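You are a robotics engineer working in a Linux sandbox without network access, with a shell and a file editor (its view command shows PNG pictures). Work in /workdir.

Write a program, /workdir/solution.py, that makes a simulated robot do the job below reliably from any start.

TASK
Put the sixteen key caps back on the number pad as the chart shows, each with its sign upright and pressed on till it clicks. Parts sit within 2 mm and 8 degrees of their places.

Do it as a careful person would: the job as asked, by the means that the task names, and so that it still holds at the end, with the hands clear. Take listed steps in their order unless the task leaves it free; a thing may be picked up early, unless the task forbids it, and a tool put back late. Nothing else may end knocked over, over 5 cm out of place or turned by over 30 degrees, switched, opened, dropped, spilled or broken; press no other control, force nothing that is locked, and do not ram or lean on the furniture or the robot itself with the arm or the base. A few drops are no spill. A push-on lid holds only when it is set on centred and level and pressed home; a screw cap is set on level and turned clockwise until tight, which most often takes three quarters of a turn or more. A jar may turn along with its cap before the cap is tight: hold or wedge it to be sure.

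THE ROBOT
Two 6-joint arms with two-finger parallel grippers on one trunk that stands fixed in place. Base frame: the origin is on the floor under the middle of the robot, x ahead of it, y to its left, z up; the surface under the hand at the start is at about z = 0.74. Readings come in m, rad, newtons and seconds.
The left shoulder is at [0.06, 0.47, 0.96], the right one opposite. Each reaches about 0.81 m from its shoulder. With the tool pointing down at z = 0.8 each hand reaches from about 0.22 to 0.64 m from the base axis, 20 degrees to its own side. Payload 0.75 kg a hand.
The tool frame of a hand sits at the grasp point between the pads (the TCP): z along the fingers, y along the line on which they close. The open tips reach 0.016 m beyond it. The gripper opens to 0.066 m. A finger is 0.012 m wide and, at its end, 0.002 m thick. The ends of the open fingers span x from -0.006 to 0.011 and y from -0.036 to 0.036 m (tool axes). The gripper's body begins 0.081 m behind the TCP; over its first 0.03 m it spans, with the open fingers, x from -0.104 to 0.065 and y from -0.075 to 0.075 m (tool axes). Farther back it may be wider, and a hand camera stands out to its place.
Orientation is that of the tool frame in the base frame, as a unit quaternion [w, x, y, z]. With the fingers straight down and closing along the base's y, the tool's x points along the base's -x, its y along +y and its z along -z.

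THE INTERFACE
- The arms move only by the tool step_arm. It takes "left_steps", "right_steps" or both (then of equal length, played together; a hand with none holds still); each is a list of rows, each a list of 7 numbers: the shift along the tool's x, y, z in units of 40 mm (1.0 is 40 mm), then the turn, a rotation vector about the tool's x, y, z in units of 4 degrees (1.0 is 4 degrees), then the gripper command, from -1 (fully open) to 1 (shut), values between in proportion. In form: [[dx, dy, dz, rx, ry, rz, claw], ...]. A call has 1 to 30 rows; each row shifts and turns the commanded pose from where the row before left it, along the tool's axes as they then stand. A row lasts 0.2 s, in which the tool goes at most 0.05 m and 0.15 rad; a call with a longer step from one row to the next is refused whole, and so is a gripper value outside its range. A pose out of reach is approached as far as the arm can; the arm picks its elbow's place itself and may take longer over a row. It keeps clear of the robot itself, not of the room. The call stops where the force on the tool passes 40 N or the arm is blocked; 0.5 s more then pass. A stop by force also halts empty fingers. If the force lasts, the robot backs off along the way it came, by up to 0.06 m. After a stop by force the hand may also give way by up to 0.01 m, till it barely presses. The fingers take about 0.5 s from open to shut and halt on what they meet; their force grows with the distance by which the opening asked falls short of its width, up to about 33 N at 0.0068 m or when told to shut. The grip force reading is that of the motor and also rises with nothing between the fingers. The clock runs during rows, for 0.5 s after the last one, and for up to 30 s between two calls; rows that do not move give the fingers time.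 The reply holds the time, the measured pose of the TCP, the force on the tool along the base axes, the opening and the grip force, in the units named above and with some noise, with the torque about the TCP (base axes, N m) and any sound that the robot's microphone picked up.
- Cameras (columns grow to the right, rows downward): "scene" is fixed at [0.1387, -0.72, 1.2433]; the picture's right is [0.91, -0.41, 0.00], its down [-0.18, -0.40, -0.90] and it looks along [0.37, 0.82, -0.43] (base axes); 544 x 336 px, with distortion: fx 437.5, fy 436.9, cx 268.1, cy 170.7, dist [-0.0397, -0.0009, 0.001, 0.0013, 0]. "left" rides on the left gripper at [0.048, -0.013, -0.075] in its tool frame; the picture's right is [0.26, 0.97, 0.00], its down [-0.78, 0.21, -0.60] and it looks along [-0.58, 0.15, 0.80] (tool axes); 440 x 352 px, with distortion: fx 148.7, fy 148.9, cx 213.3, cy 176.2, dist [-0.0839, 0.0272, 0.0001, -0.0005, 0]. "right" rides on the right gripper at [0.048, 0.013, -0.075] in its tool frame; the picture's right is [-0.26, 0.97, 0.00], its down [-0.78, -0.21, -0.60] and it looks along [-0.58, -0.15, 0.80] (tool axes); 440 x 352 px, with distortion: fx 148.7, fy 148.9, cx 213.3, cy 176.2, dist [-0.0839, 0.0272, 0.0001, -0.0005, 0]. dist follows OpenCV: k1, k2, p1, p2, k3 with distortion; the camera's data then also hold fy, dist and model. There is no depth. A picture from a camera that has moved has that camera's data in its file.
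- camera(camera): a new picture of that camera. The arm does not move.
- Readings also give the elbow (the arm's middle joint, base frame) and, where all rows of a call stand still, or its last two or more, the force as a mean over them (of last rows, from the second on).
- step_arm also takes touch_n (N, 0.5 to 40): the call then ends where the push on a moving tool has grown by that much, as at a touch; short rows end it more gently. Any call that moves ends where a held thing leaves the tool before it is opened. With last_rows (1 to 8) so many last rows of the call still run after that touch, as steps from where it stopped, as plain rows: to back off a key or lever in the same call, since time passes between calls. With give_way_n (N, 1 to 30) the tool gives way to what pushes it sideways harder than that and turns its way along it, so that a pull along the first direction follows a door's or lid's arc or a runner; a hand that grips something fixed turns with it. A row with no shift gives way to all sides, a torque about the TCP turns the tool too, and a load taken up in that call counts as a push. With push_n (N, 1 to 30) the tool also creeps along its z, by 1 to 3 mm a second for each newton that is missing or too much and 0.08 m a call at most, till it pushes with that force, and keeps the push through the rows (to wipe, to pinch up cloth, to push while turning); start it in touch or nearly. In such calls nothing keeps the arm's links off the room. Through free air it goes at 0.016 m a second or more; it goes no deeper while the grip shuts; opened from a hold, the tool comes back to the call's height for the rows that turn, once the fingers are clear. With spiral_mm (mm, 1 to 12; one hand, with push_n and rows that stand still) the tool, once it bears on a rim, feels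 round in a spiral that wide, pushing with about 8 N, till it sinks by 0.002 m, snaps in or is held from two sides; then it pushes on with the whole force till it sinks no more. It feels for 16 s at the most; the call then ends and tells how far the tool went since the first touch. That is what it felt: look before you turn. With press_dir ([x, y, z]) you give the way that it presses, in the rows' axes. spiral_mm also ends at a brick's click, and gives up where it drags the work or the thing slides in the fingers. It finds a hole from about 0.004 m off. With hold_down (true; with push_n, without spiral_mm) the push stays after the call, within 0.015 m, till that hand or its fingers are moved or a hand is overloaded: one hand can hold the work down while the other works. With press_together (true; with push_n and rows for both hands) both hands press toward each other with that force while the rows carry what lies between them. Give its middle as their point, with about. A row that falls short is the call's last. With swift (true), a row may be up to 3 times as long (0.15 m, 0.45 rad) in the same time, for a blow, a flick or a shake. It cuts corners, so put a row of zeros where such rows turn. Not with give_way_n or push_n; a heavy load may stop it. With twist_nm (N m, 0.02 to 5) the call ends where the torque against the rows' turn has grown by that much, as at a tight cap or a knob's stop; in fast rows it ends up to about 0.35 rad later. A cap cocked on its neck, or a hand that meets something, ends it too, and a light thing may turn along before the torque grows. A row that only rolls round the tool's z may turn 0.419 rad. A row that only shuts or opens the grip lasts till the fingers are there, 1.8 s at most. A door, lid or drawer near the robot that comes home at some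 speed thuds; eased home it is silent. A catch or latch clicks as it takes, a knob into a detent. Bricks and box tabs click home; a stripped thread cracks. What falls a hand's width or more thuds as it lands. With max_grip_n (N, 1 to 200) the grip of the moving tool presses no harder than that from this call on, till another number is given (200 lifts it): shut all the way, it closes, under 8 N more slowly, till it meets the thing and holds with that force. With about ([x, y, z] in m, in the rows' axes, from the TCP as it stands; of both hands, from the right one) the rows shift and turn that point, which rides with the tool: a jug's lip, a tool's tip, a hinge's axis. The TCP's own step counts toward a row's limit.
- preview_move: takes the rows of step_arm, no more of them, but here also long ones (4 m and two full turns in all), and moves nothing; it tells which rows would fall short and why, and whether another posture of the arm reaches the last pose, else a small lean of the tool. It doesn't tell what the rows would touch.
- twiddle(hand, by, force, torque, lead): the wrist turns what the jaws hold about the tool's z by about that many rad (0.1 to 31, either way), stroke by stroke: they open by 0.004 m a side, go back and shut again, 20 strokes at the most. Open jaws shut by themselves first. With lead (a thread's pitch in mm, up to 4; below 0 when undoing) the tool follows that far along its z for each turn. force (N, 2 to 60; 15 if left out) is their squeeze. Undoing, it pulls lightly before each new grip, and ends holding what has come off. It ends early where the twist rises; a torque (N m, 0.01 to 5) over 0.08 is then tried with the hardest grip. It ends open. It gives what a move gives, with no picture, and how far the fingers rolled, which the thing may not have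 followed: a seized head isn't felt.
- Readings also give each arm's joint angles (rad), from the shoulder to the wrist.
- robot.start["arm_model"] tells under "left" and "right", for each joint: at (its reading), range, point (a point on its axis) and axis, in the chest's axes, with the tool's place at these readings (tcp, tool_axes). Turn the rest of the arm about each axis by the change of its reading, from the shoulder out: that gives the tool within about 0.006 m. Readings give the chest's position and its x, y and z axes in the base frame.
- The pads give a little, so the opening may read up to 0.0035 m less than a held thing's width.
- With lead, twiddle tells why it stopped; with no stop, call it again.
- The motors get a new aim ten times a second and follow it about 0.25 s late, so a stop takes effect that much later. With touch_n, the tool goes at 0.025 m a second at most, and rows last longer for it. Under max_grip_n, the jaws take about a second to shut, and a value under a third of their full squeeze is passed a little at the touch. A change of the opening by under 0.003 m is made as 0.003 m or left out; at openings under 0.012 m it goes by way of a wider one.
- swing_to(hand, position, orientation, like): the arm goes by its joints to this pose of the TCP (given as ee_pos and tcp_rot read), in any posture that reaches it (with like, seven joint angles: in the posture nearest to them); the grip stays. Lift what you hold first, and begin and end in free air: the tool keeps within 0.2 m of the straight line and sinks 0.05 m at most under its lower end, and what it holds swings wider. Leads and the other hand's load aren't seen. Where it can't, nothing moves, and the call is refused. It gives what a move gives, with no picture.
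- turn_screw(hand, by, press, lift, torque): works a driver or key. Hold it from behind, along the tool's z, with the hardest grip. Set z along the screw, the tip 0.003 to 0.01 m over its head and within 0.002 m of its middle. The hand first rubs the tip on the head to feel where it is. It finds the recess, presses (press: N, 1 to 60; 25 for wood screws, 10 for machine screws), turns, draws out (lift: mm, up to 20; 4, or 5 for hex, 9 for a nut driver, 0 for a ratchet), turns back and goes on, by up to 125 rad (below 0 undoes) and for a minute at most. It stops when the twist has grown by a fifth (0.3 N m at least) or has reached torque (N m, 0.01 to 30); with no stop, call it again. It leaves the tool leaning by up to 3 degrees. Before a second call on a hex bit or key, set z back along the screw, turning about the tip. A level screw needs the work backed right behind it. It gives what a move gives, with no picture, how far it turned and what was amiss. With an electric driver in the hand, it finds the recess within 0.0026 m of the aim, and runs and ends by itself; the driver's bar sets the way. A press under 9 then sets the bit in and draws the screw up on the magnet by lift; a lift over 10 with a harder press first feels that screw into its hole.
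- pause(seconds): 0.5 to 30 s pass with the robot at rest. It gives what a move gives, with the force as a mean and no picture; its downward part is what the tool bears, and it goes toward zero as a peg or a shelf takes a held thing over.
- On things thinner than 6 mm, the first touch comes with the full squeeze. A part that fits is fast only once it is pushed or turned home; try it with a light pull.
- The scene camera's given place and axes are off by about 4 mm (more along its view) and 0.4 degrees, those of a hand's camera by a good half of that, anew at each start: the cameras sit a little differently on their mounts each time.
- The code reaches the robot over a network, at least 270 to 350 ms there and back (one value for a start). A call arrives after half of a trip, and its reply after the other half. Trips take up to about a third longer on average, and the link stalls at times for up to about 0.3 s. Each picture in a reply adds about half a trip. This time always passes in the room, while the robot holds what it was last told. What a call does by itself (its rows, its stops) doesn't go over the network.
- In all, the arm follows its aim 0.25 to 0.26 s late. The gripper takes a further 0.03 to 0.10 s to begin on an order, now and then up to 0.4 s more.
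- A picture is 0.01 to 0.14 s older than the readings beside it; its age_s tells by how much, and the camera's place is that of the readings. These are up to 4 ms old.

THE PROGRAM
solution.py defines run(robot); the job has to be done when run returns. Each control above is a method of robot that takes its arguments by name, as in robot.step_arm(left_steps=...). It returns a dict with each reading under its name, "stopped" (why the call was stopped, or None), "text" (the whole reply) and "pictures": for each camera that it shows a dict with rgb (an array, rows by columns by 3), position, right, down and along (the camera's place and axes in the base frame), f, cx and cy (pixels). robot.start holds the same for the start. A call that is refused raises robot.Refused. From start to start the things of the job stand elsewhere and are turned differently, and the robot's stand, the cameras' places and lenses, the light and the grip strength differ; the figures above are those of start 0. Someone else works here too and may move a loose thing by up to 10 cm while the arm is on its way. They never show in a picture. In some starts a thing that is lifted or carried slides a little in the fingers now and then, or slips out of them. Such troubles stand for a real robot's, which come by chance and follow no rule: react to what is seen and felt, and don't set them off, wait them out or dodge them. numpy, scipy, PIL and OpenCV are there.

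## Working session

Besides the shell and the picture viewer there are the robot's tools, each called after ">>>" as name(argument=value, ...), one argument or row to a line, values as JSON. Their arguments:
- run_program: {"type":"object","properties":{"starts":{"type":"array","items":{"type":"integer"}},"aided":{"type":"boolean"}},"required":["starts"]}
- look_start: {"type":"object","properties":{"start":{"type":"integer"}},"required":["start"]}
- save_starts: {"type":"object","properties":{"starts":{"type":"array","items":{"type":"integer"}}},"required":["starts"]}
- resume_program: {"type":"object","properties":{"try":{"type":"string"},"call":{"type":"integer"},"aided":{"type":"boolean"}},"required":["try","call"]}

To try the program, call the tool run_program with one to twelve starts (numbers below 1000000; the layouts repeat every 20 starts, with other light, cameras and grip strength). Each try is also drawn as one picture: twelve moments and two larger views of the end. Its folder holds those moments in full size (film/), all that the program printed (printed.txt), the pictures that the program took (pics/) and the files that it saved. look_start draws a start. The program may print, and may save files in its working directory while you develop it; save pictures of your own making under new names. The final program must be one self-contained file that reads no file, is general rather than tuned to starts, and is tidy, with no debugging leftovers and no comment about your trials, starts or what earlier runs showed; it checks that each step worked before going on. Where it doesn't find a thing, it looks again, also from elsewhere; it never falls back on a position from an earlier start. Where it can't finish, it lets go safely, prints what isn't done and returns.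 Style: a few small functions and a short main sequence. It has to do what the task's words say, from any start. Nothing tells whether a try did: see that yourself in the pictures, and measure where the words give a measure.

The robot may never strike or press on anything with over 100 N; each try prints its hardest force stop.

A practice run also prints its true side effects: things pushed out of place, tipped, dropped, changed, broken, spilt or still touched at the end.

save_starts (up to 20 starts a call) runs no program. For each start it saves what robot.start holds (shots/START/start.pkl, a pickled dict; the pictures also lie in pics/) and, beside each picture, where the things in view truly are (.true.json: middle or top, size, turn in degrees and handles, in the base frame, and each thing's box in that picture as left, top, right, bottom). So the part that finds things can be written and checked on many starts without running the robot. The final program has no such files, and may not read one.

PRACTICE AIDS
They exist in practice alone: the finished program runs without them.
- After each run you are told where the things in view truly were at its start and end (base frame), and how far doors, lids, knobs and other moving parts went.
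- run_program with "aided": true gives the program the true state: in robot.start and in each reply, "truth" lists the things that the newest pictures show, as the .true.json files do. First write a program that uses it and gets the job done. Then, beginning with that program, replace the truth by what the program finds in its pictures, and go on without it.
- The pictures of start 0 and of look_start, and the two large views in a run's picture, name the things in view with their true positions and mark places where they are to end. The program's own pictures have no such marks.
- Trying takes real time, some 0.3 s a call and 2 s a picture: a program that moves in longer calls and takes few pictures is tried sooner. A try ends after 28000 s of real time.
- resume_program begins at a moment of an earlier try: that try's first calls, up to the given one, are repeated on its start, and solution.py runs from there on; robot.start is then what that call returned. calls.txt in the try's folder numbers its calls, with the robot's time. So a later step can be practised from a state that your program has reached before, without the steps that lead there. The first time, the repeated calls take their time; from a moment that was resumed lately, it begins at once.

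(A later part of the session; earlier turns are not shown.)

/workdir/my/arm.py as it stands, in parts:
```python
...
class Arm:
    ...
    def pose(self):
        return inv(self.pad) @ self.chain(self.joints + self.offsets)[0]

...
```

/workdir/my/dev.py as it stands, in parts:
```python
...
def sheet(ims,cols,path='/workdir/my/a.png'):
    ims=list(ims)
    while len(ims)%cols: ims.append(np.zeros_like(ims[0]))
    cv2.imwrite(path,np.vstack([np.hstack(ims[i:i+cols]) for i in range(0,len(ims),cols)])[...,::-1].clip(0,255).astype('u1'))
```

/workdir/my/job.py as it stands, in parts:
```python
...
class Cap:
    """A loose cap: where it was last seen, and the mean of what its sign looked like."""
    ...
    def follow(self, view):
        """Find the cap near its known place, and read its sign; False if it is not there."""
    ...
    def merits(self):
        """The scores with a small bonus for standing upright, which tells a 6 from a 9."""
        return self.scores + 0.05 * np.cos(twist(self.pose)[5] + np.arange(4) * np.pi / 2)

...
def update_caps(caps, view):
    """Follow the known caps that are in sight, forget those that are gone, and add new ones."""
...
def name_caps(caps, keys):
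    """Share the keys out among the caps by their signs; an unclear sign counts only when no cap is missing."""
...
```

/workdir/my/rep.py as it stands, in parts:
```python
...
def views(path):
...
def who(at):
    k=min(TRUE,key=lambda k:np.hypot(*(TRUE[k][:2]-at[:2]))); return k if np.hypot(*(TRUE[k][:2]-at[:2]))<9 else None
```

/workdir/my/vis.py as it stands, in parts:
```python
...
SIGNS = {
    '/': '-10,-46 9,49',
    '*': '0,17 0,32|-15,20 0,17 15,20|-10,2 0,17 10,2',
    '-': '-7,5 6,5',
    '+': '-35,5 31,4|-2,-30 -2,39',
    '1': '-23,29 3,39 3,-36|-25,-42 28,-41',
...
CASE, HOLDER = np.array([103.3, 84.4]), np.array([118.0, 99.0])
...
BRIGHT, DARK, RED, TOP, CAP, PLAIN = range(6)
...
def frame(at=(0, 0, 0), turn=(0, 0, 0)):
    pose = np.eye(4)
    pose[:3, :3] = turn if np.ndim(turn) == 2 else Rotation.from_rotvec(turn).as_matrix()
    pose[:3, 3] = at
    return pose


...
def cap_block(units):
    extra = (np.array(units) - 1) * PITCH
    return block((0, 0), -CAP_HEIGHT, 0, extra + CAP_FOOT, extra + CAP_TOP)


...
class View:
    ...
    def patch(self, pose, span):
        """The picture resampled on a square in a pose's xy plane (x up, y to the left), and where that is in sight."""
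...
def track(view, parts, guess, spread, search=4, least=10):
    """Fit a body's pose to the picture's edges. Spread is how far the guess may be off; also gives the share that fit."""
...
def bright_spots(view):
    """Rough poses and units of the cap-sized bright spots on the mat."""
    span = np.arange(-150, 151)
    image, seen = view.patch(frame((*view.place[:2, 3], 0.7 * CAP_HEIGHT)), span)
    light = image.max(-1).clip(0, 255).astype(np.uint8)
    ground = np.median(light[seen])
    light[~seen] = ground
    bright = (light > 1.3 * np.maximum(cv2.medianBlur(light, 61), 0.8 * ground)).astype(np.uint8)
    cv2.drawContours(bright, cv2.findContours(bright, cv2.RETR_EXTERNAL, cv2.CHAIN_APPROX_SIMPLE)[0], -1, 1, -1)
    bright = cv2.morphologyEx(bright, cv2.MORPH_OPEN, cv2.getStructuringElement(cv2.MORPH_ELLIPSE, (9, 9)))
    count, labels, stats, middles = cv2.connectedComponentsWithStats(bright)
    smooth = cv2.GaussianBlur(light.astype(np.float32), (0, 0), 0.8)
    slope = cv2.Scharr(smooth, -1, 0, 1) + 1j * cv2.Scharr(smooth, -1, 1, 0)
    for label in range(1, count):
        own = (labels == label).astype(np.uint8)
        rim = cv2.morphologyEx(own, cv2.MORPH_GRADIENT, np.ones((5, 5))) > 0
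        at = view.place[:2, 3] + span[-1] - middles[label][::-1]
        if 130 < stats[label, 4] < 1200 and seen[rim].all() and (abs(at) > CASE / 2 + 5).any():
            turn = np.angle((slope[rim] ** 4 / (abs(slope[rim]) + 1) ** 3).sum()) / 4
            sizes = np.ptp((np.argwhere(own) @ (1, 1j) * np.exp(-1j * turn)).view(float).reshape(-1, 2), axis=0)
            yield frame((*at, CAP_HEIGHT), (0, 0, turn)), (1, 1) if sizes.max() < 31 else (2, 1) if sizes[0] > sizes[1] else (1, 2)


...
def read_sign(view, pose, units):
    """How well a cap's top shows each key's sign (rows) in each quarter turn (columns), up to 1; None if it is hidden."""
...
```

```bash
cd /workdir && cat my/job.py
```

```text
# ---------------------------------------------------------------- the loose caps

TRAVEL = 44  # height of the fingertips between places
DEPTH = 4.5  # how far the fingertips reach down a cap's sides
LOOKOUTS = [(-100, -130), (-35, -140), (-100, 130), (-35, 140), (30, -110), (30, 120), (-140, -40), (-140, 60), (20, 0),
            (-140, -210), (-140, 210), (0, -215), (0, 215), (-190, -130), (-190, 130)]
SPOTS = [(-85, y) for y in (25, 0, 50, -25, 75, -50)] + [(x, y) for y in (-90, 90, -130, 130) for x in (-35, 35, -85, 0)]


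class Cap:
    """A loose cap: where it was last seen, and the mean of what its sign looked like."""

    def __init__(self, pose, units):
        self.pose, self.units, self.scores, self.weight = pose, units, np.zeros((len(SIGNS), 4)), 1e-9

    def follow(self, view):
        """Find the cap near its known place, and read its sign; False if it is not there."""
        pose, fit = track(view, [(cap_block(self.units), CAP)], self.pose, (4, 4, 0.3, 0.003, 0.003, 0.15))
        scores = read_sign(view, pose, self.units)
        self.fit = fit  #dev
        if fit < 0.55:
            return False
        self.pose = frame((*pose[:2, 3], CAP_HEIGHT), (0, 0, twist(pose)[5]))
        if scores is not None:
            weight = scores.max() ** 8 * (100 / norm((pose - view.place)[:3, 3])) ** 4
            self.weight += weight
            self.scores += (scores - self.scores) * weight / self.weight
        return True

    def merits(self):
        """The scores with a small bonus for standing upright, which tells a 6 from a 9."""
        return self.scores + 0.05 * np.cos(twist(self.pose)[5] + np.arange(4) * np.pi / 2)

    def upright(self, key):
        return self.pose @ yawed(90 * self.merits()[list(SIGNS).index(key)].argmax())


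def update_caps(caps, view):
    """Follow the known caps that are in sight, forget those that are gone, and add new ones."""
    for cap in list(caps):
        near = norm((cap.pose - view.place)[:2, 3]) < 130
        if near and view.patch(cap.pose, np.arange(-11, 12, 2))[1].all() and not cap.follow(view):
            note('forget', at=cap.pose[:2, 3], fit=cap.fit)  #dev
            caps.remove(cap)
    for pose, units in bright_spots(view):
        cap = Cap(pose, units)
        if all(norm((pose - other.pose)[:2, 3]) > 14 for other in caps) and cap.follow(view) and cap.fit > 0.55:
            caps.append(cap)


def name_caps(caps, keys):
    """Share the keys out among the caps by their signs; an unclear sign counts only when no cap is missing."""
    if not caps:
        return {}
    merits = np.array([cap.merits().max(1) for cap in caps])
    wanted = merits[:, [list(SIGNS).index(key) for key in keys]]
    pairs = zip(*linear_sum_assignment((wanted - 0.3).clip(0), maximize=True))
    return {keys[k]: caps[c] for c, k in pairs if wanted[c, k] > (0.35 if len(caps) == len(keys) else max(0.75, merits[c].max() - 0.04))}


def clearance(points, blocks):
    """The least distance from points to blocks, each given with its pose and taken as its bounding box."""
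    least = 99
    for pose, corners in blocks:
        local = moved(inv(pose), points)
        least = min(least, norm(np.maximum(corners.min(0) - local, local - corners.max(0)).clip(0), axis=1).min())
    return least


def finger_points(hand, opening):
    corners = np.array([corners for corners, _ in finger_blocks(opening)])
    return moved(hand, np.linspace(corners[:, :4], corners[:, 4:], 12).reshape(-1, 3))


class Grip:
    """A way to hold a cap: by which arm, turned by how many quarters from its sign, and leaning how far."""

    def __init__(self, arm, key, quarter, lean):
        self.arm, self.key, self.turn, self.lean = arm, key, yawed(90 * quarter), lean
        self.units = UNITS[key][::(-1) ** quarter]
        self.width = np.ptp(cap_block(self.units)[:, 1])
        self.cap = inv(leaning((-1, 0, -DEPTH), lean))  # the cap, turned like the hand, in the tool frame

    def hand(self, cap):
        """The hand's pose that has the held cap at this pose."""
        return cap @ self.turn @ inv(self.cap)

    def reaches(self, cap):
        return self.arm.reaches(self.hand(cap), up(TRAVEL + DEPTH - cap[2, 3]) @ self.hand(cap))

    def opening(self, cap, blocks):
        """The widest fair opening at which the fingers round a cap at this pose clear all else, or None."""
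        fair = (self.width + spare for spare in (14, 9, 5))
        return next((wide for wide in fair if clearance(finger_points(self.hand(cap), wide), blocks) > (wide - self.width) / 4), None)


# ---------------------------------------------------------------- the job

class Job:
    def __init__(self, robot):
        self.arms = [Arm(robot, 'right'), Arm(robot, 'left')]
        self.mounted, self.caps, self.grip = {'Num'}, [], None

    @property
    def missing(self):
        return [key for key in CHART if key not in self.mounted]

    def prepare(self):
        for arm in self.arms:
            self.make_room(arm)
            arm.calibrate()

    def make_room(self, arm):
        for other in self.arms:
            if other is not arm:
                other.park()

    def travel(self, arm, goal, *then):
        """Rise, cross over at the travel height, and go on to any further poses."""
        self.make_room(arm)
        rise = TRAVEL - moved(arm.pose, TIP)[2]
        arm.go(*[up(rise) @ arm.pose] * int(rise > 5), up(max(0, TRAVEL - moved(goal, TIP)[2])) @ goal, *then)

    def look(self, arm):
        view = arm.look(self.mounted)
        update_caps(self.caps, view)
        return view

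    def survey(self, keys):
        """Look over the mat from one place after another, till the caps of these keys are found."""
        for x, y in LOOKOUTS:
            if set(keys) <= set(name_caps(self.caps, self.missing)):
                return
            views = itertools.product(self.arms[::1 if y < 50 else -1], (leaning((x, y, TRAVEL), lean) for lean in (30, 20, 40, 10)))
            arm, goal = next(((arm, goal) for arm, goal in views if arm.reaches(goal)), (None, None))
            if arm:
                arm.jaws(60, now=False)
                self.travel(arm, goal)
                self.look(arm)
                note('survey', x, y, ' '.join(name_caps(self.caps, self.missing)), len(self.caps))  #dev

    def obstacles(self, key):
        own = name_caps(self.caps, self.missing).get(key)
        return ([(np.eye(4), corners) for corners, _ in pad_blocks(self.mounted)]
                + [(cap.pose, cap_block(cap.units)) for cap in self.caps if cap is not own])

    def grips(self, key, cap, blocks):
        """Grips that can take a cap at this pose, the plainest first, each with the pose to aim at and the opening."""
        for quarter, lean, skew, arm in itertools.product((0, 1, 3, 2), (30, 25, 35, 20, 40, 12, 50), (0, -8, 8, -16, 16), self.arms):
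            grip, aimed = Grip(arm, key, quarter, lean), cap @ yawed(skew)
            if abs(skew) <= 16 * (3 - max(UNITS[key])) / 2 and grip.reaches(aimed) and (opening := grip.opening(aimed, blocks)):
                yield grip, aimed, opening

    def plan(self, key, cap):
        """A grip that takes the cap to its seat, or else one that takes it to a better place on the mat, and that place."""
        blocks, few = self.obstacles(key), 12
        options = list(itertools.islice(self.grips(key, cap, blocks), few))
        for grip, aimed, opening in options:
            if grip.lean <= 40 and grip.reaches(seat(key)):
                return grip, aimed, opening, None
        for grip, aimed, opening in options:
            if (spot := self.free_spot(grip, blocks)) is not None and norm(gap(spot, cap) / (30, 30, 30, 1, 1, 0.3)) > 1:
                return grip, aimed, opening, spot
        raise Trouble('no grip is free and in reach')

    def free_spot(self, grip, blocks):
        for yaw, at in itertools.product((0, -30, 30, -60, 60, -90, 90), SPOTS):
            spot = yawed(yaw, (*at, CAP_HEIGHT))
            roomy = clearance(moved(spot, cap_block(UNITS[grip.key])), blocks) > 10
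            if roomy and grip.opening(spot, blocks) and grip.reaches(spot):
                return spot
        return None

    def approach(self, key):
        """Bring a hand over the key's cap till a fresh look shows it there; gives the plan for it."""
        for _ in range(5):
            self.survey([key])
            cap = name_caps(self.caps, self.missing).get(key)
            if cap is None:
                break
            expected = cap.upright(key)
            grip, aimed, _, _ = self.plan(key, expected)
            grip.arm.jaws(grip.width + 30, now=False)
            self.travel(grip.arm, grip.hand(aimed @ grip.turn @ frame((-12, 0, 0)) @ inv(grip.turn)))
            self.look(grip.arm)
            if name_caps(self.caps, self.missing).get(key) is cap:
                plan = self.plan(key, cap.upright(key))
                note('cap', key, d=deg(gap(cap.upright(key), expected)), at=deg(twist(cap.upright(key))), fit=cap.fit, score=cap.scores[list(SIGNS).index(key)].max(), arm=plan[0].arm.side, lean=plan[0].lean)  #dev
                if plan[0].arm is grip.arm:
                    return cap, *plan
        raise Trouble('its cap is not found')

    def pick(self, cap, grip, aimed, opening):
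        arm, goal = grip.arm, grip.hand(aimed)
        arm.jaws(opening, now=False)
        arm.go(up(DEPTH + 12) @ goal, up(1) @ goal)
        arm.settle(goal, TIP, (1.2, 1.5, 0.7))
        arm.jaws(0)
        self.caps.remove(cap)
        self.grip = grip
        hand = inv(aimed @ grip.turn) @ arm.pose
        x, _, z = moved(hand, TIP)
        grip.cap = inv(leaning((x, 0, z), np.degrees(np.arcsin(hand[0, 2]))))
        note('shut', opening=arm.opening, tip=moved(hand, TIP), width=grip.width)  #dev
        self.check_hold(grip)
        arm.go(up(TRAVEL - moved(arm.pose, TIP)[2]) @ arm.pose)
        self.see_held(grip)

    def check_hold(self, grip):
        if not -7 < grip.arm.opening - grip.width < 2:
            raise Trouble('the fingers do not hold the cap')

    def see_held(self, grip):
        """Check that the cap is in the fingers, and measure how it sits there."""
        arm, body = grip.arm, cap_block(grip.units)
        self.check_hold(grip)
        view = arm.look(self.mounted, moved(grip.cap, body))
        view.hidden[:] = 0
        nearer = finger_blocks(arm.opening)[int(arm.camera[1, 3] < 0)][0]
        view.paint(view.hidden, moved(inv(arm.camera), nearer), 255, 3)
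        pose, fit = track(view, [(body, TOP)], arm.pose @ grip.cap, (1.5, 0.15, 0.3, 0.01, 0.05, 0.02), search=2)
        note('held', d=deg(twist(inv(arm.pose @ grip.cap) @ pose)), fit=fit, opening=arm.opening)  #dev
        if fit < 0.6:
            raise Trouble('the cap has shifted in the fingers')
        grip.cap = inv(arm.pose) @ pose

    def put_down(self, grip, spot):
        arm, point = grip.arm, grip.cap[:3, 3]
        self.travel(arm, grip.hand(spot), up(5) @ grip.hand(spot))
        arm.settle(up(3) @ grip.hand(spot), point, (3, 3, 1.5))
        arm.send(arm.correction(up(-1) @ grip.hand(spot), point))
        note('down', at=deg(gap(arm.pose @ grip.cap, spot)), F=arm.force)  #dev
        self.let_go(grip, 8)
        self.caps.append(Cap(spot, UNITS[grip.key]))
        self.look(arm)

    def let_go(self, grip, spare):
        arm, self.grip = grip.arm, None
        arm.jaws(grip.width + spare)
        lifted = up(max(10, TRAVEL - moved(arm.pose, TIP)[2])) @ arm.pose
        arm.go(lifted)
        arm.jaws(grip.width + 30, now=False)
        arm.go(frame(-12 * lifted[:3, 2] * (1, 1, 0) / np.sin(np.radians(grip.lean))) @ lifted)

    def mount(self, grip):
        """Set the held cap on its stem and press till it clicks."""
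        arm, key, hover = grip.arm, grip.key, STEM + CAP_HEIGHT + 3.5
        self.travel(arm, grip.hand(seat(key)), grip.hand(seat(key, hover + 1)))
        arm.clicked = False
        for attempt in range(5):
            self.see_held(grip)
            point = moved(grip.cap, (0, 0, -CAP_HEIGHT))
            offset = frame((*OFFSET(key, attempt), 0))  #dev
            arm.settle(offset @ grip.hand(seat(key, hover)), point, (0.5, 0.5, 1.2))
            start = moved(arm.pose, point) - seat(key, 0)[:3, 3]  #dev
            aim = arm.correction(offset @ grip.hand(seat(key, SEATED + 1)), point)
            for newtons in (0, 5, 11, 20):
                arm.send(aim + arm.bearing(newtons))
                height = moved(arm.pose, point)[2] + CAP_HEIGHT
                note('press', key, newtons, start=start, at=moved(arm.pose, point) - seat(key, -CAP_HEIGHT)[:3, 3], F=arm.force, clicked=arm.clicked)  #dev
                if arm.clicked or height > SEATED + 2.8 + (newtons == 0):
                    break
            if arm.clicked:
                self.mounted.add(key)
                return self.let_go(grip, 0)
            arm.go(grip.hand(seat(key, hover + 1)))
        raise Trouble('the cap does not go onto its stem')

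    def seated(self, view, key):
        pose, fit = track(view, [(cap_block(UNITS[key]), TOP)], seat(key), (2, 2, 0.3, 0.01, 0.01, 0.1), search=2)
        scores = read_sign(view, pose, UNITS[key])
        note('seated', key, d=deg(gap(pose, seat(key))), fit=fit, score=None if scores is None else scores[list(SIGNS).index(key)])  #dev
        return fit > 0.5 and norm(gap(pose, seat(key))[:2]) < 2

    def fit_key(self, key):
        """Take the key's cap to its seat, by way of a nearer place on the mat if need be."""
        for _ in range(4):
            cap, grip, aimed, opening, spot = self.approach(key)
            self.pick(cap, grip, aimed, opening)
            if spot is None:
                self.mount(grip)
                self.seated(self.look(grip.arm), key)
                return
            self.put_down(grip, spot)

    def recover(self):
        """After trouble: lay down what is held, open the hand and lift it."""
        grip = self.grip
        if grip is None:
            return
        try:
            self.check_hold(grip)
            self.put_down(grip, self.free_spot(grip, self.obstacles(grip.key)))
        except Trouble:
            self.let_go(grip, 8)
            self.look(grip.arm)


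def main(robot):
    job = Job(robot)
    job.prepare()
    job.survey(job.missing)
    for key in KEYS:
        if key in job.missing:
            try:
                job.fit_key(key)
            except Trouble as trouble:
                print(f'Key {key}: {trouble}')
                job.recover()
    for arm in job.arms:
        arm.park()
    print('Not done:', ' '.join(job.missing))
```

```bash
cd /workdir && cat > my/t10.py <<'EOF'
from rep import *
for s in sys.argv[1:]:
    path=f'/workdir/runs/011_start{s}'
    V=views(path); caps=[]
    for v in V:
        update_caps(caps,v)
    names=name_caps(caps,list(SIGNS))
    print(s,len(V),len(caps),'unnamed',set(SIGNS)-set(names))
    for c in caps:
        n=[k for k,x in names.items() if x is c]; w=who(c.pose[:2,3])
        m=c.merits().max(1); o=np.argsort(-m)[:2]
        if n!=[w]: print('   ',w,n,c.units,c.pose[:2,3],[(list(SIGNS)[i],round(m[i],2)) for i in o],c.weight)
EOF
cd my && python t10.py 0 2 5 7 8 10 11
```

```text
0 18 16 unnamed {'Enter'}
    None [] (1, 1) [ 55.98 -90.91] [('-', np.float64(0.06)), ('5', np.float64(0.05))] 1.1358212660647265e-09
2 18 16 unnamed {'Enter'}
    None [] (1, 1) [ 55.67 -91.42] [('8', np.float64(0.53)), ('4', np.float64(0.51))] 0.00041104001396432687
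5 18 16 unnamed {'Enter'}
    None [] (1, 1) [ 56.07 -90.74] [('6', np.float64(0.39)), ('8', np.float64(0.36))] 2.481362717060775e-05
forget at=[   0.47 -141.36] fit=0.0
7 18 15 unnamed {'Enter', '*'}
    None [] (1, 1) [ 55.   -91.56] [('*', np.float64(0.09)), ('-', np.float64(0.09))] 3.6264353644454164e-09
8 18 16 unnamed {'Enter'}
    None [] (1, 1) [ 56.22 -91.  ] [('5', np.float64(0.51)), ('6', np.float64(0.43))] 0.0003224690942588039
forget at=[54.95 38.93] fit=0.44
10 18 16 unnamed {'Enter'}
    None [] (1, 1) [ 56.1  -91.08] [('5', np.float64(0.69)), ('8', np.float64(0.67))] 0.0006005698043103248
11 18 16 unnamed {'Enter'}
    None [] (1, 1) [ 55.69 -90.79] [('-', np.float64(0.04)), ('Del', np.float64(0.04))] 1.1413999133677832e-09
```

```bash
cd /workdir/my && cat > t11.py <<'EOF'
from rep import *
V=views('/workdir/runs/011_start8')
ims=[]
for v in V:
    im,seen=v.patch(frame((66,-92,7)),np.arange(-50,50,.5))
    if seen[70:130,70:130].mean()>.9:
        ims.append(im*(.5+.5*seen[...,None]))
        print(v.side,v.place[:3,3],[(p[:2,3].round(),u) for p,u in bright_spots(v) if norm(p[:2,3]-(66,-92))<30])
sheet(ims,4)
EOF
python t11.py
```

```text
right [-86.2  -51.92 238.25] [(array([ 57., -90.]), (1, 1))]
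right [ -22.76 -153.09  132.57] [(array([ 66., -93.]), (2, 1))]
right [  -4.62 -209.97  117.27] [(array([ 67., -93.]), (2, 1))]
left [-84.19 100.63 230.55] []
left [-95.49  71.12 155.17] []
left [ 21.38 138.71 129.97] []
left [-14.61 101.67 115.28] []
```

View /workdir/my/a.png

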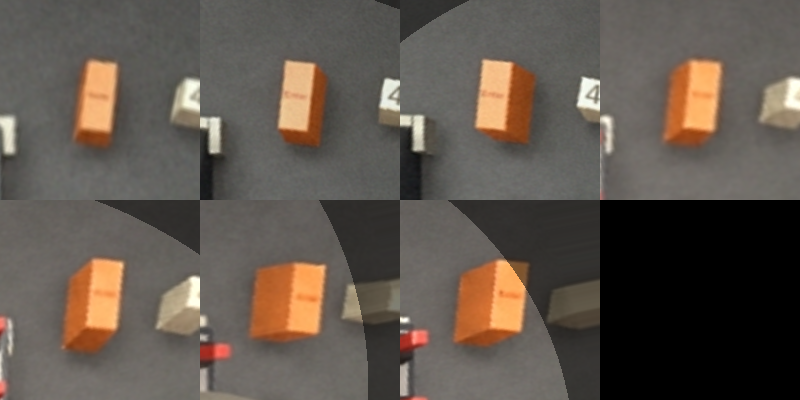

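```bash
cd /workdir/my && python - <<'EOF'
s=open('vis.py').read()
s=s.replace("""    light = image.max(-1).clip(0, 255).astype(np.uint8)
""","""    seen[[0, -1]] = seen[:, [0, -1]] = False
    light = image.max(-1).clip(0, 255).astype(np.uint8)
""")
open('vis.py','w').write(s)
s=open('job.py').read()
s=s.replace("""        self.pose, self.units, self.scores, self.weight = pose, units, np.zeros((len(SIGNS), 4)), 1e-9
""","""        self.pose, self.units, self.fit = pose, units, 0.0
        self.scores, self.weight = np.zeros((len(SIGNS), 4)), 1e-9
""")
s=s.replace("""        pose, fit = track(view, [(cap_block(self.units), CAP)], self.pose, (4, 4, 0.3, 0.003, 0.003, 0.15))
        scores = read_sign(view, pose, self.units)
        self.fit = fit  #dev
        if fit < 0.55:
            return False
""","""        pose, self.fit = track(view, [(cap_block(self.units), CAP)], self.pose, (4, 4, 0.3, 0.003, 0.003, 0.15))
        scores = read_sign(view, pose, self.units)
        if self.fit < 0.55 or (abs(pose[:2, 3]) < CASE / 2 + 5).all():
            return False
""")
s=s.replace("""        cap = Cap(pose, units)
        if all(norm((pose - other.pose)[:2, 3]) > 14 for other in caps) and cap.follow(view) and cap.fit > 0.55:
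            caps.append(cap)
""","""        cap, rivals = Cap(pose, units), [other for other in caps if norm((pose - other.pose)[:2, 3]) < 14]
        if all(sum(other.units) != sum(units) for other in rivals) and cap.follow(view) and all(cap.fit > other.fit for other in rivals):
            caps[:] = [other for other in caps if other not in rivals] + [cap]
""")
open('job.py','w').write(s)
EOF
python t10.py 0 2 5 7 8 10 11
cd /workdir; cat > build.sh <<'EOF'
#!/bin/sh
cd /workdir; cat my/vis.py my/arm.py my/job.py my/spy.py > solution.py
[ -n "$1" ] && printf '\n%s\n' "$1" >> solution.py
python -c "import ast;ast.parse(open('/workdir/solution.py').read())"
EOF
chmod +x build.sh; ./build.sh
```

```text
0 18 16 unnamed set()
2 18 16 unnamed set()
5 18 16 unnamed set()
forget at=[   0.47 -141.36] fit=0.0
7 18 15 unnamed {'*'}
8 18 16 unnamed set()
10 18 16 unnamed set()
11 18 16 unnamed set()
```

>>> run_program(
  starts=[0,1],
)

```text
start 0: the program ran to its end; ended at 780 s after 575 calls; force stops 0; side effects: none; picture: runs/012_start0/film.png
truly, at the start (base frame, m): key cap middle [0.582, 0.093, 0.753], turned -94.0 degrees; key cap middle [0.52, -0.192, 0.753], turned -85.0 degrees; key cap middle [0.452, 0.038, 0.753], turned -77.0 degrees; key cap middle [0.455, 0.092, 0.753], turned -85.0 degrees; key cap middle [0.454, -0.247, 0.753], turned -81.0 degrees; key cap middle [0.522, 0.143, 0.753], turned -85.0 degrees; key cap middle [0.521, 0.042, 0.753], turned -93.0 degrees; key cap middle [0.587, -0.191, 0.753], turned -100.0 degrees; key cap middle [0.452, 0.145, 0.753], turned -79.0 degrees; key cap middle [0.517, -0.247, 0.753], turned -94.0 degrees; key cap middle [0.457, -0.194, 0.753], turned -86.0 degrees; key cap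 middle [0.523, -0.142, 0.753], turned -79.0 degrees; key cap middle [0.453, -0.141, 0.753], turned -80.0 degrees; key cap middle [0.518, 0.096, 0.753], turned -90.0 degrees; key cap middle [0.584, 0.043, 0.753], turned -91.0 degrees; key cap middle [0.586, -0.142, 0.753], turned -96.0 degrees
truly, at the end (base frame, m): key cap middle [0.434, -0.028, 0.753], turned -90.0 degrees; key cap middle [0.556, -0.054, 0.778], turned -83.0 degrees; key cap middle [0.436, 0.002, 0.753], turned -90.0 degrees; key cap middle [0.53, -0.076, 0.778], turned -83.0 degrees; key cap middle [0.495, -0.142, 0.753], turned -88.0 degrees; key cap middle [0.521, 0.042, 0.753], turned -93.0 degrees; key cap middle [0.514, -0.021, 0.778], turned -83.0 degrees; key cap middle [0.452, 0.145, 0.753], turned -79.0 degrees; key cap middle [0.518, -0.059, 0.778], turned -82.0 degrees; key cap middle [0.495, -0.023, 0.778], turned -83.0 degrees; key cap middle [0.497, -0.042, 0.778], turned -83.0 degrees; key cap middle [0.433, -0.073, 0.753], turned -89.0 degrees; key cap middle [0.517, 0.095, 0.753], turned -90.0 degrees; key cap middle [0.583, 0.043, 0.753], turned -91.0 degrees; key cap middle [0.566, -0.141, 0.753], turned -90.0 degrees; test drive middle [0.465, 0.31, 0.794], turned -90.0 degrees
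Key /: no grip is free and in reach
Key -: the cap does not go onto its stem
Key 3: the cap does not go onto its stem
Key 5: the fingers do not hold the cap
Key 7: the cap does not go onto its stem
Key 8: the fingers do not hold the cap
Key 9: no grip is free and in reach
Key 0: the fingers do not hold the cap
Key Del: the fingers do not hold the cap
Key Enter: the cap does not go onto its stem
Not done: / - 7 8 9 5 3 Enter 0 Del
real 1225 cpu 77

start 1: the program ran to its end; ended at 669 s after 463 calls; force stops 0; side effects: none; picture: runs/012_start1/film.png
truly, at the start (base frame, m): key cap middle [0.582, 0.093, 0.753], turned -94.0 degrees; key cap middle [0.52, -0.192, 0.753], turned -85.0 degrees; key cap middle [0.452, 0.038, 0.753], turned -77.0 degrees; key cap middle [0.455, 0.092, 0.753], turned -85.0 degrees; key cap middle [0.454, -0.247, 0.753], turned -81.0 degrees; key cap middle [0.522, 0.143, 0.753], turned -85.0 degrees; key cap middle [0.521, 0.042, 0.753], turned -93.0 degrees; key cap middle [0.587, -0.191, 0.753], turned -100.0 degrees; key cap middle [0.452, 0.145, 0.753], turned -79.0 degrees; key cap middle [0.517, -0.247, 0.753], turned -94.0 degrees; key cap middle [0.457, -0.194, 0.753], turned -86.0 degrees; key cap middle [0.523, -0.142, 0.753], turned -79.0 degrees; key cap middle [0.453, -0.141, 0.753], turned -80.0 degrees; key cap middle [0.518, 0.096, 0.753], turned -90.0 degrees; key cap middle [0.584, 0.043, 0.753], turned -91.0 degrees; key cap middle [0.586, -0.142, 0.753], turned -96.0 degrees
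truly, at the end (base frame, m): key cap middle [0.434, -0.026, 0.753], turned -91.0 degrees; key cap middle [0.554, -0.065, 0.776], turned -95.0 degrees; key cap middle [0.552, -0.084, 0.777], turned -95.0 degrees; key cap middle [0.524, -0.082, 0.777], turned -95.0 degrees; key cap middle [0.454, -0.247, 0.753], turned -81.0 degrees; key cap middle [0.564, 0.08, 0.753], turned -92.0 degrees; key cap middle [0.51, 0.1, 0.753], turned -81.0 degrees; key cap middle [0.421, 0.026, 0.753], turned -93.0 degrees; key cap middle [0.493, 0.042, 0.753], turned -91.0 degrees; key cap middle [0.517, -0.247, 0.753], turned -94.0 degrees; key cap middle [0.5, -0.022, 0.774], turned -95.0 degrees; key cap middle [0.499, -0.041, 0.775], turned -95.0 degrees; key cap middle [0.426, -0.073, 0.753], turned -93.0 degrees; key cap middle [0.442, 0.029, 0.753], turned -92.0 degrees; key cap middle [0.583, 0.043, 0.753], turned -91.0 degrees; key cap middle [0.586, -0.142, 0.753], turned -96.0 degrees
Key /: no grip is free and in reach
Key 3: the cap does not go onto its stem
Key 4: the cap has shifted in the fingers
Key 5: the cap has shifted in the fingers
Key 6: the fingers do not hold the cap
Key 7: the fingers do not hold the cap
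Key 8: the cap has shifted in the fingers
Key 9: the cap has shifted in the fingers
Key 0: the fingers do not hold the cap
Key Del: no grip is free and in reach
Key Enter: the fingers do not hold the cap
Not done: / 7 8 9 4 5 6 3 Enter 0 Del
real 991 cpu 77
```

View /workdir/runs/012_start0/film.png

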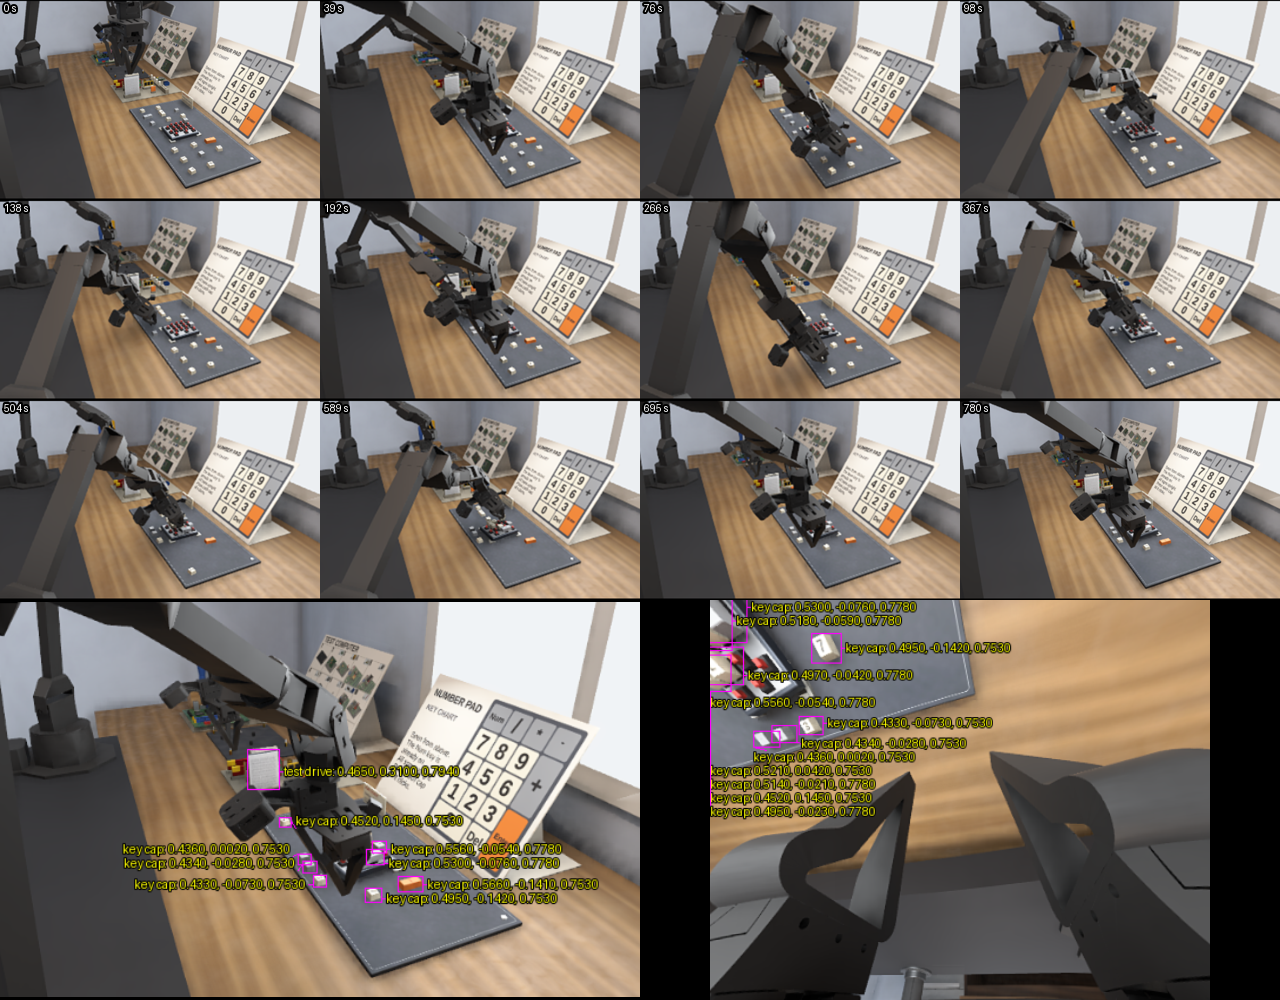

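```bash
cd /workdir; wc runs/012_start0/notes.txt; cut -c1-170 runs/012_start0/notes.txt | head -130
```

```text
  176  2221 14229 runs/012_start0/notes.txt
[3] fingers d=[ 0.22 -1.16 -0.31  0.02 -0.   -0.01] fit=0.96
[3] pad w=[521.99 -62.08 742.21  -1.08   1.16  -0.21] fit=0.88
[6] fingers d=[ 1.15  1.02 -1.49  0.16 -0.03 -0.3 ] fit=0.99
[6] pad w=[512.1  -68.87 755.49  -1.3   -1.84  -3.18] fit=0.95
[9] survey -100 -130 2 * 6 1 3 7 6
[11] survey -35 -140 2 * 6 1 3 7 Enter 4 8
[14] survey -100 130 2 * 6 1 3 7 Enter 4 8 9 0 + 5 - 14
[16] survey -35 140 2 * 6 1 3 7 Enter 4 8 9 0 + 5 - Del / 16
[18] cap / d=[-0.   -0.4   0.    0.    0.   -0.21] at=[ 62.38 142.49  10.     0.     0.    -3.39] fit=0.84 score=0.97 arm=left lean=30
[23] shut opening=13.9 tip=[ 0.61  0.07 -3.51] width=18.0
[25] held d=[ 0.51  0.13 -0.05  0.05 -0.29 -0.14] fit=0.92 opening=13.9
[30] down at=[ 0.72 -0.98  0.66 -0.61 -0.28 -0.05] F=1.5
[37] cap * d=[ 0.37 -0.05  0.    0.    0.   -1.2 ] at=[   0.11 -142.04   10.      0.      0.      3.68] fit=0.86 score=0.99 arm=right lean=30
[42] shut opening=14.5 tip=[-1.61  0.1  -4.83] width=18.0
[44] held d=[ 0.25 -0.04  0.   -0.02 -0.44  0.49] fit=1.0 opening=14.5
[46] held d=[-0.02 -0.03 -0.   -0.01 -0.39  0.24] fit=1.0 opening=14.5
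[55] press * 0 start=[ 0.49 -0.89 27.35] at=[ 0.46  0.79 31.44] F=3.1 clicked=False
[56] press * 5 start=[ 0.49 -0.89 27.35] at=[ 1.02  1.25 31.5 ] F=7.9 clicked=False
[57] press * 11 start=[ 0.49 -0.89 27.35] at=[ 1.1   0.93 31.47] F=15.4 clicked=False
[58] press * 20 start=[ 0.49 -0.89 27.35] at=[ 1.2   0.69 31.47] F=22.9 clicked=False
[60] held d=[ 0.02 -0.06 -0.02 -0.02 -0.27  0.16] fit=1.0 opening=14.5
[67] press * 0 start=[ 0.12 -0.27 26.21] at=[ 1.93  1.63 34.12] F=1.5 clicked=False
[69] held d=[-0.04 -0.02  0.   -0.   -0.15  0.07] fit=1.0 opening=14.5
[70] press * 0 start=[ 0.15  0.1  27.46] at=[ 0.83  0.96 31.95] F=2.0 clicked=False
[71] press * 5 start=[ 0.15  0.1  27.46] at=[ 1.03  0.89 31.95] F=6.1 clicked=False
[72] press * 11 start=[ 0.15  0.1  27.46] at=[ 1.16  0.8  31.87] F=14.9 clicked=False
[73] press * 20 start=[ 0.15  0.1  27.46] at=[ 0.8   0.02 31.11] F=20.2 clicked=False
[75] held d=[ 0.16 -0.05  0.01 -0.01 -0.49  0.09] fit=1.0 opening=14.5
[81] press * 0 start=[-0.18  0.08 26.14] at=[ 1.42 -0.25 32.71] F=3.2 clicked=True
[85] seated * d=[ 0.59  0.09  0.02  0.   -0.01  0.45] fit=0.76 score=[0.98 0.69 0.3  0.75]
[87] cap - d=[-1.1  -0.19  0.    0.    0.   -0.47] at=[-68.49  87.37  10.     0.     0.    13.63] fit=0.86 score=0.93 arm=right lean=30
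[97] shut opening=15.1 tip=[-2.36 -0.91 -5.2 ] width=18.0
[99] held d=[1.24 0.03 0.03 0.01 0.14 0.03] fit=1.0 opening=15.1
[101] held d=[-0.   -0.    0.02 -0.    0.01 -0.3 ] fit=1.0 opening=15.1
[103] press - 0 start=[ 0.3   0.23 27.17] at=[ 0.94  0.29 37.01] F=7.4 clicked=False
[105] held d=[-0.1   0.02  0.03  0.   -0.1   0.1 ] fit=0.97 opening=15.1
[109] press - 0 start=[ 0.15 -0.12 26.77] at=[ 2.33  1.22 37.22] F=6.0 clicked=False
[111] held d=[ 0.    0.02  0.03  0.01 -0.09  0.07] fit=0.97 opening=15.1
[113] press - 0 start=[ 0.27  0.13 26.62] at=[ 1.43  0.83 35.57] F=7.1 clicked=False
[115] held d=[ 0.    0.02  0.03  0.01 -0.08  0.09] fit=0.97 opening=15.1
[116] press - 0 start=[-0.09  0.09 26.01] at=[ 1.34  0.92 35.59] F=6.0 clicked=False
[118] held d=[ 0.02  0.    0.02  0.   -0.09 -0.04] fit=0.97 opening=15.1
[120] press - 0 start=[ 0.29 -0.29 26.58] at=[ 2.44  1.41 37.11] F=7.2 clicked=False
[124] down at=[ 0.78  1.25  0.97  0.34 -0.06 -0.26] F=1.6
[131] cap + d=[0.34 0.12 0.   0.   0.   1.03] at=[-66.39 141.11  10.     0.     0.     4.98] fit=0.84 score=0.97 arm=left lean=30
[137] shut opening=14.8 tip=[ 0.06 -0.97 -3.86] width=18.0
[139] held d=[ 0.65 -0.08  0.11 -0.01 -0.3  -0.21] fit=0.94 opening=14.8
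[142] down at=[ 0.48 -0.45 -0.65 -0.08  0.37  0.08] F=2.2
[149] cap + d=[-0.08 -0.04  0.    0.    0.   -0.08] at=[-84.76  88.49  10.     0.     0.     0.46] fit=0.91 score=0.98 arm=right lean=30
[154] shut opening=15.4 tip=[-1.06  1.47 -3.86] width=18.0
[156] held d=[ 2.27  0.26  0.25  0.04  0.05 -0.5 ] fit=0.94 opening=15.4
[158] held d=[ 1.47  0.17  0.12  0.04 -0.09 -0.68] fit=0.78 opening=15.4
[167] press + 0 start=[ 1.02  0.39 27.82] at=[ 0.78  0.32 32.9 ] F=3.5 clicked=False
[168] press + 5 start=[ 1.02  0.39 27.82] at=[ 1.28  0.35 32.49] F=7.6 clicked=False
[169] press + 11 start=[ 1.02  0.39 27.82] at=[ 2.14  0.41 31.33] F=13.5 clicked=False
[170] press + 20 start=[ 1.02  0.39 27.82] at=[ 2.35  0.17 31.15] F=22.5 clicked=False
[172] held d=[ 0.14  0.04  0.05  0.04 -1.18  0.33] fit=0.67 opening=15.4
[174] press + 0 start=[-0.12  0.36 26.67] at=[ 0.72  0.75 32.71] F=2.9 clicked=False
[175] press + 5 start=[-0.12  0.36 26.67] at=[ 1.33  0.22 31.61] F=7.2 clicked=False
[176] press + 11 start=[-0.12  0.36 26.67] at=[ 1.26  0.06 27.4 ] F=7.0 clicked=False
[177] press + 20 start=[-0.12  0.36 26.67] at=[ 1.38  0.1  26.12] F=13.0 clicked=True
[181] seated + d=[-0.14  0.81  0.05  0.08  0.07 -0.18] fit=0.8 score=[ 0.97 -1.    0.98 -1.  ]
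[183] cap 1 d=[-0.27 -0.19  0.    0.    0.    0.21] at=[ -63.38 -144.57   10.      0.      0.      3.39] fit=0.82 score=0.98 arm=right lean=30
[190] shut opening=15.4 tip=[-1.47 -0.03 -4.89] width=18.0
[192] held d=[ 1.6   0.11  0.1   0.04 -0.1   0.13] fit=0.97 opening=15.4
[194] held d=[ 0.38 -0.01  0.07 -0.   -0.64 -0.13] fit=0.97 opening=15.4
[203] press 1 0 start=[ 1.17  0.48 28.47] at=[ 0.08  0.85 31.73] F=1.5 clicked=False
[204] press 1 5 start=[ 1.17  0.48 28.47] at=[ 0.92  0.81 31.14] F=8.1 clicked=False
[205] press 1 11 start=[ 1.17  0.48 28.47] at=[ 1.23  0.25 28.34] F=13.8 clicked=True
[209] seated 1 d=[-0.7   0.17  0.02  0.02 -0.    0.25] fit=0.97 score=[ 0.98 -0.08  0.89 -0.08]
[211] cap 2 d=[ 0.17 -0.83  0.    0.    0.   -0.68] at=[  2.54 -91.26  10.     0.     0.    10.82] fit=0.8 score=0.98 arm=right lean=30
[216] shut opening=14.5 tip=[ 1.21  0.94 -2.73] width=18.0
[218] held d=[ 1.06  0.03  0.06  0.02 -0.19 -0.56] fit=1.0 opening=14.5
[220] held d=[-0.07  0.04  0.06  0.01 -0.1  -0.12] fit=0.67 opening=14.5
[229] press 2 0 start=[-0.52 -1.19 24.45] at=[ 1.31  1.86 32.24] F=2.0 clicked=False
[230] press 2 5 start=[-0.52 -1.19 24.45] at=[ 2.05  1.56 32.05] F=7.0 clicked=False
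[231] press 2 11 start=[-0.52 -1.19 24.45] at=[ 2.15  1.6  31.96] F=15.3 clicked=False
[232] press 2 20 start=[-0.52 -1.19 24.45] at=[ 2.42  1.46 31.94] F=22.3 clicked=False
[234] held d=[-0.12  0.06  0.06  0.02  0.03 -0.06] fit=0.67 opening=14.2
[235] press 2 0 start=[-0.21 -0.15 25.61] at=[ 0.36  1.74 32.5 ] F=3.0 clicked=False
[236] press 2 5 start=[-0.21 -0.15 25.61] at=[ 1.08  1.56 31.89] F=7.8 clicked=False
[237] press 2 11 start=[-0.21 -0.15 25.61] at=[ 1.28  1.1  31.49] F=13.1 clicked=False
[238] press 2 20 start=[-0.21 -0.15 25.61] at=[ 1.48  0.35 31.49] F=20.8 clicked=False
[240] held d=[-0.13  0.03  0.04  0.01  0.08  0.09] fit=0.74 opening=14.2
[248] press 2 0 start=[-0.23  0.15 26.15] at=[ 0.13  2.88 32.41] F=-0.2 clicked=True
[252] seated 2 d=[-0.16  1.49  0.04  0.   -0.05  2.03] fit=0.97 score=[ 0.97 -0.03  0.81 -0.03]
[254] cap 3 d=[-0.37 -1.52  0.    0.    0.   -0.11] at=[-68.04 -91.92  10.     0.     0.    10.14] fit=0.79 score=0.98 arm=right lean=30
[257] shut opening=15.7 tip=[-2.46 -0.2  -4.99] width=18.0
[259] held d=[ 0.14  0.09  0.11  0.04 -0.35  0.24] fit=0.66 opening=15.7
[261] held d=[ 0.12  0.14  0.17  0.05 -0.27 -0.08] fit=1.0 opening=15.7
[268] press 3 0 start=[-0.28  0.03 27.42] at=[ 1.3   2.85 36.72] F=5.5 clicked=False
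[270] held d=[-0.26  0.17  0.14  0.06 -0.04 -0.13] fit=0.9 opening=15.7
[272] press 3 0 start=[ 0.15 -0.23 26.77] at=[ 1.73  0.75 32.35] F=1.0 clicked=False
[273] press 3 5 start=[ 0.15 -0.23 26.77] at=[ 1.68  0.13 30.54] F=5.8 clicked=False
[274] press 3 11 start=[ 0.15 -0.23 26.77] at=[ 1.76  0.07 30.43] F=14.4 clicked=False
[275] press 3 20 start=[ 0.15 -0.23 26.77] at=[ 1.77 -0.15 30.23] F=20.8 clicked=False
[277] held d=[ 0.13  0.11  0.12  0.01 -0.1  -0.16] fit=0.94 opening=15.7
[282] press 3 0 start=[-0.06 -0.2  26.  ] at=[-0.76  0.64 30.75] F=2.5 clicked=False
[283] press 3 5 start=[-0.06 -0.2  26.  ] at=[ 0.06  0.82 30.25] F=8.5 clicked=False
[284] press 3 11 start=[-0.06 -0.2  26.  ] at=[ 0.36  0.71 30.15] F=14.9 clicked=False
[285] press 3 20 start=[-0.06 -0.2  26.  ] at=[ 0.59  0.56 30.17] F=20.9 clicked=False
[287] held d=[-0.22  0.1   0.09  0.02  0.04 -0.25] fit=0.91 opening=15.7
[291] press 3 0 start=[-0.14  0.06 25.79] at=[ 1.24  0.64 31.98] F=2.1 clicked=False
[292] press 3 5 start=[-0.14  0.06 25.79] at=[ 2.1   0.62 31.24] F=6.2 clicked=False
[293] press 3 11 start=[-0.14  0.06 25.79] at=[ 2.22  0.56 31.26] F=13.8 clicked=False
[294] press 3 20 start=[-0.14  0.06 25.79] at=[ 2.31  0.26 31.16] F=20.2 clicked=False
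[296] held d=[-0.02  0.03  0.05  0.03 -0.12 -0.12] fit=0.82 opening=15.7
[305] press 3 0 start=[ 0.05 -0.37 25.  ] at=[ 0.77  0.74 32.1 ] F=1.5 clicked=False
[306] press 3 5 start=[ 0.05 -0.37 25.  ] at=[ 1.16  0.62 31.6 ] F=6.4 clicked=False
[307] press 3 11 start=[ 0.05 -0.37 25.  ] at=[ 1.34  0.21 30.83] F=13.1 clicked=False
[308] press 3 20 start=[ 0.05 -0.37 25.  ] at=[ 1.4   0.11 30.7 ] F=22.3 clicked=False
[315] down at=[ 0.14  1.42 -1.12  0.19  0.05  0.4 ] F=2.2
[321] cap 4 d=[-5.38 -2.76  0.    0.    0.    0.27] at=[  61.12 -143.53   10.      0.      0.    -10.22] fit=0.93 score=0.97 arm=right lean=30
[324] shut opening=14.5 tip=[-1.61 -1.23 -5.25] width=18.0
[326] held d=[ 1.12  0.01  0.03 -0.01 -0.04  0.65] fit=1.0 opening=14.5
[328] held d=[ 0.56 -0.11 -0.01 -0.05 -0.7   0.07] fit=0.93 opening=14.5
[337] press 4 0 start=[-0.36 -0.53 26.52] at=[ 2.15  1.33 34.92] F=3.4 clicked=False
[339] held d=[-0.44  0.    0.02 -0.01 -0.01  0.42] fit=0.93 opening=14.5
[344] press 4 0 start=[ 0.22 -0.43 26.45] at=[ 0.63  0.83 33.44] F=2.8 clicked=False
[345] press 4 5 start=[ 0.22 -0.43 26.45] at=[ 0.73  0.83 33.44] F=7.9 clicked=False
[347] held d=[-0.13  0.03  0.03  0.01  0.18  0.07] fit=0.79 opening=14.5
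[350] press 4 0 start=[-0.03  0.28 26.93] at=[ 0.29 -0.01 31.81] F=2.9 clicked=False
[351] press 4 5 start=[-0.03  0.28 26.93] at=[ 0.46  0.23 30.39] F=9.0 clicked=True
[355] seated 4 d=[ 0.2  -0.07  0.04 -0.01 -0.05  0.49] fit=0.97 score=[0.97 0.6  0.5  0.53]
[358] forget at=[  0.66 193.56] fit=0.49
[358] cap 5 d=[ 1.72  2.78  0.    0.    0.   -0.14] at=[-68.48 197.66  10.     0.     0.    11.45] fit=0.93 score=0.95 arm=left lean=30
[361] shut opening=0.0 tip=[-1.24  0.2  -5.09] width=18.0
[368] cap 6 d=[-5.98  3.32  0.    0.    0.   -1.  ] at=[  -8.26 -198.53   10.      0.      0.     -4.83] fit=0.91 score=0.96 arm=right lean=30
[371] shut opening=15.4 tip=[-2.82 -0.63 -6.43] width=18.0
[373] held d=[ 1.78  0.09  0.06  0.01 -0.11  0.94] fit=1.0 opening=15.4
```

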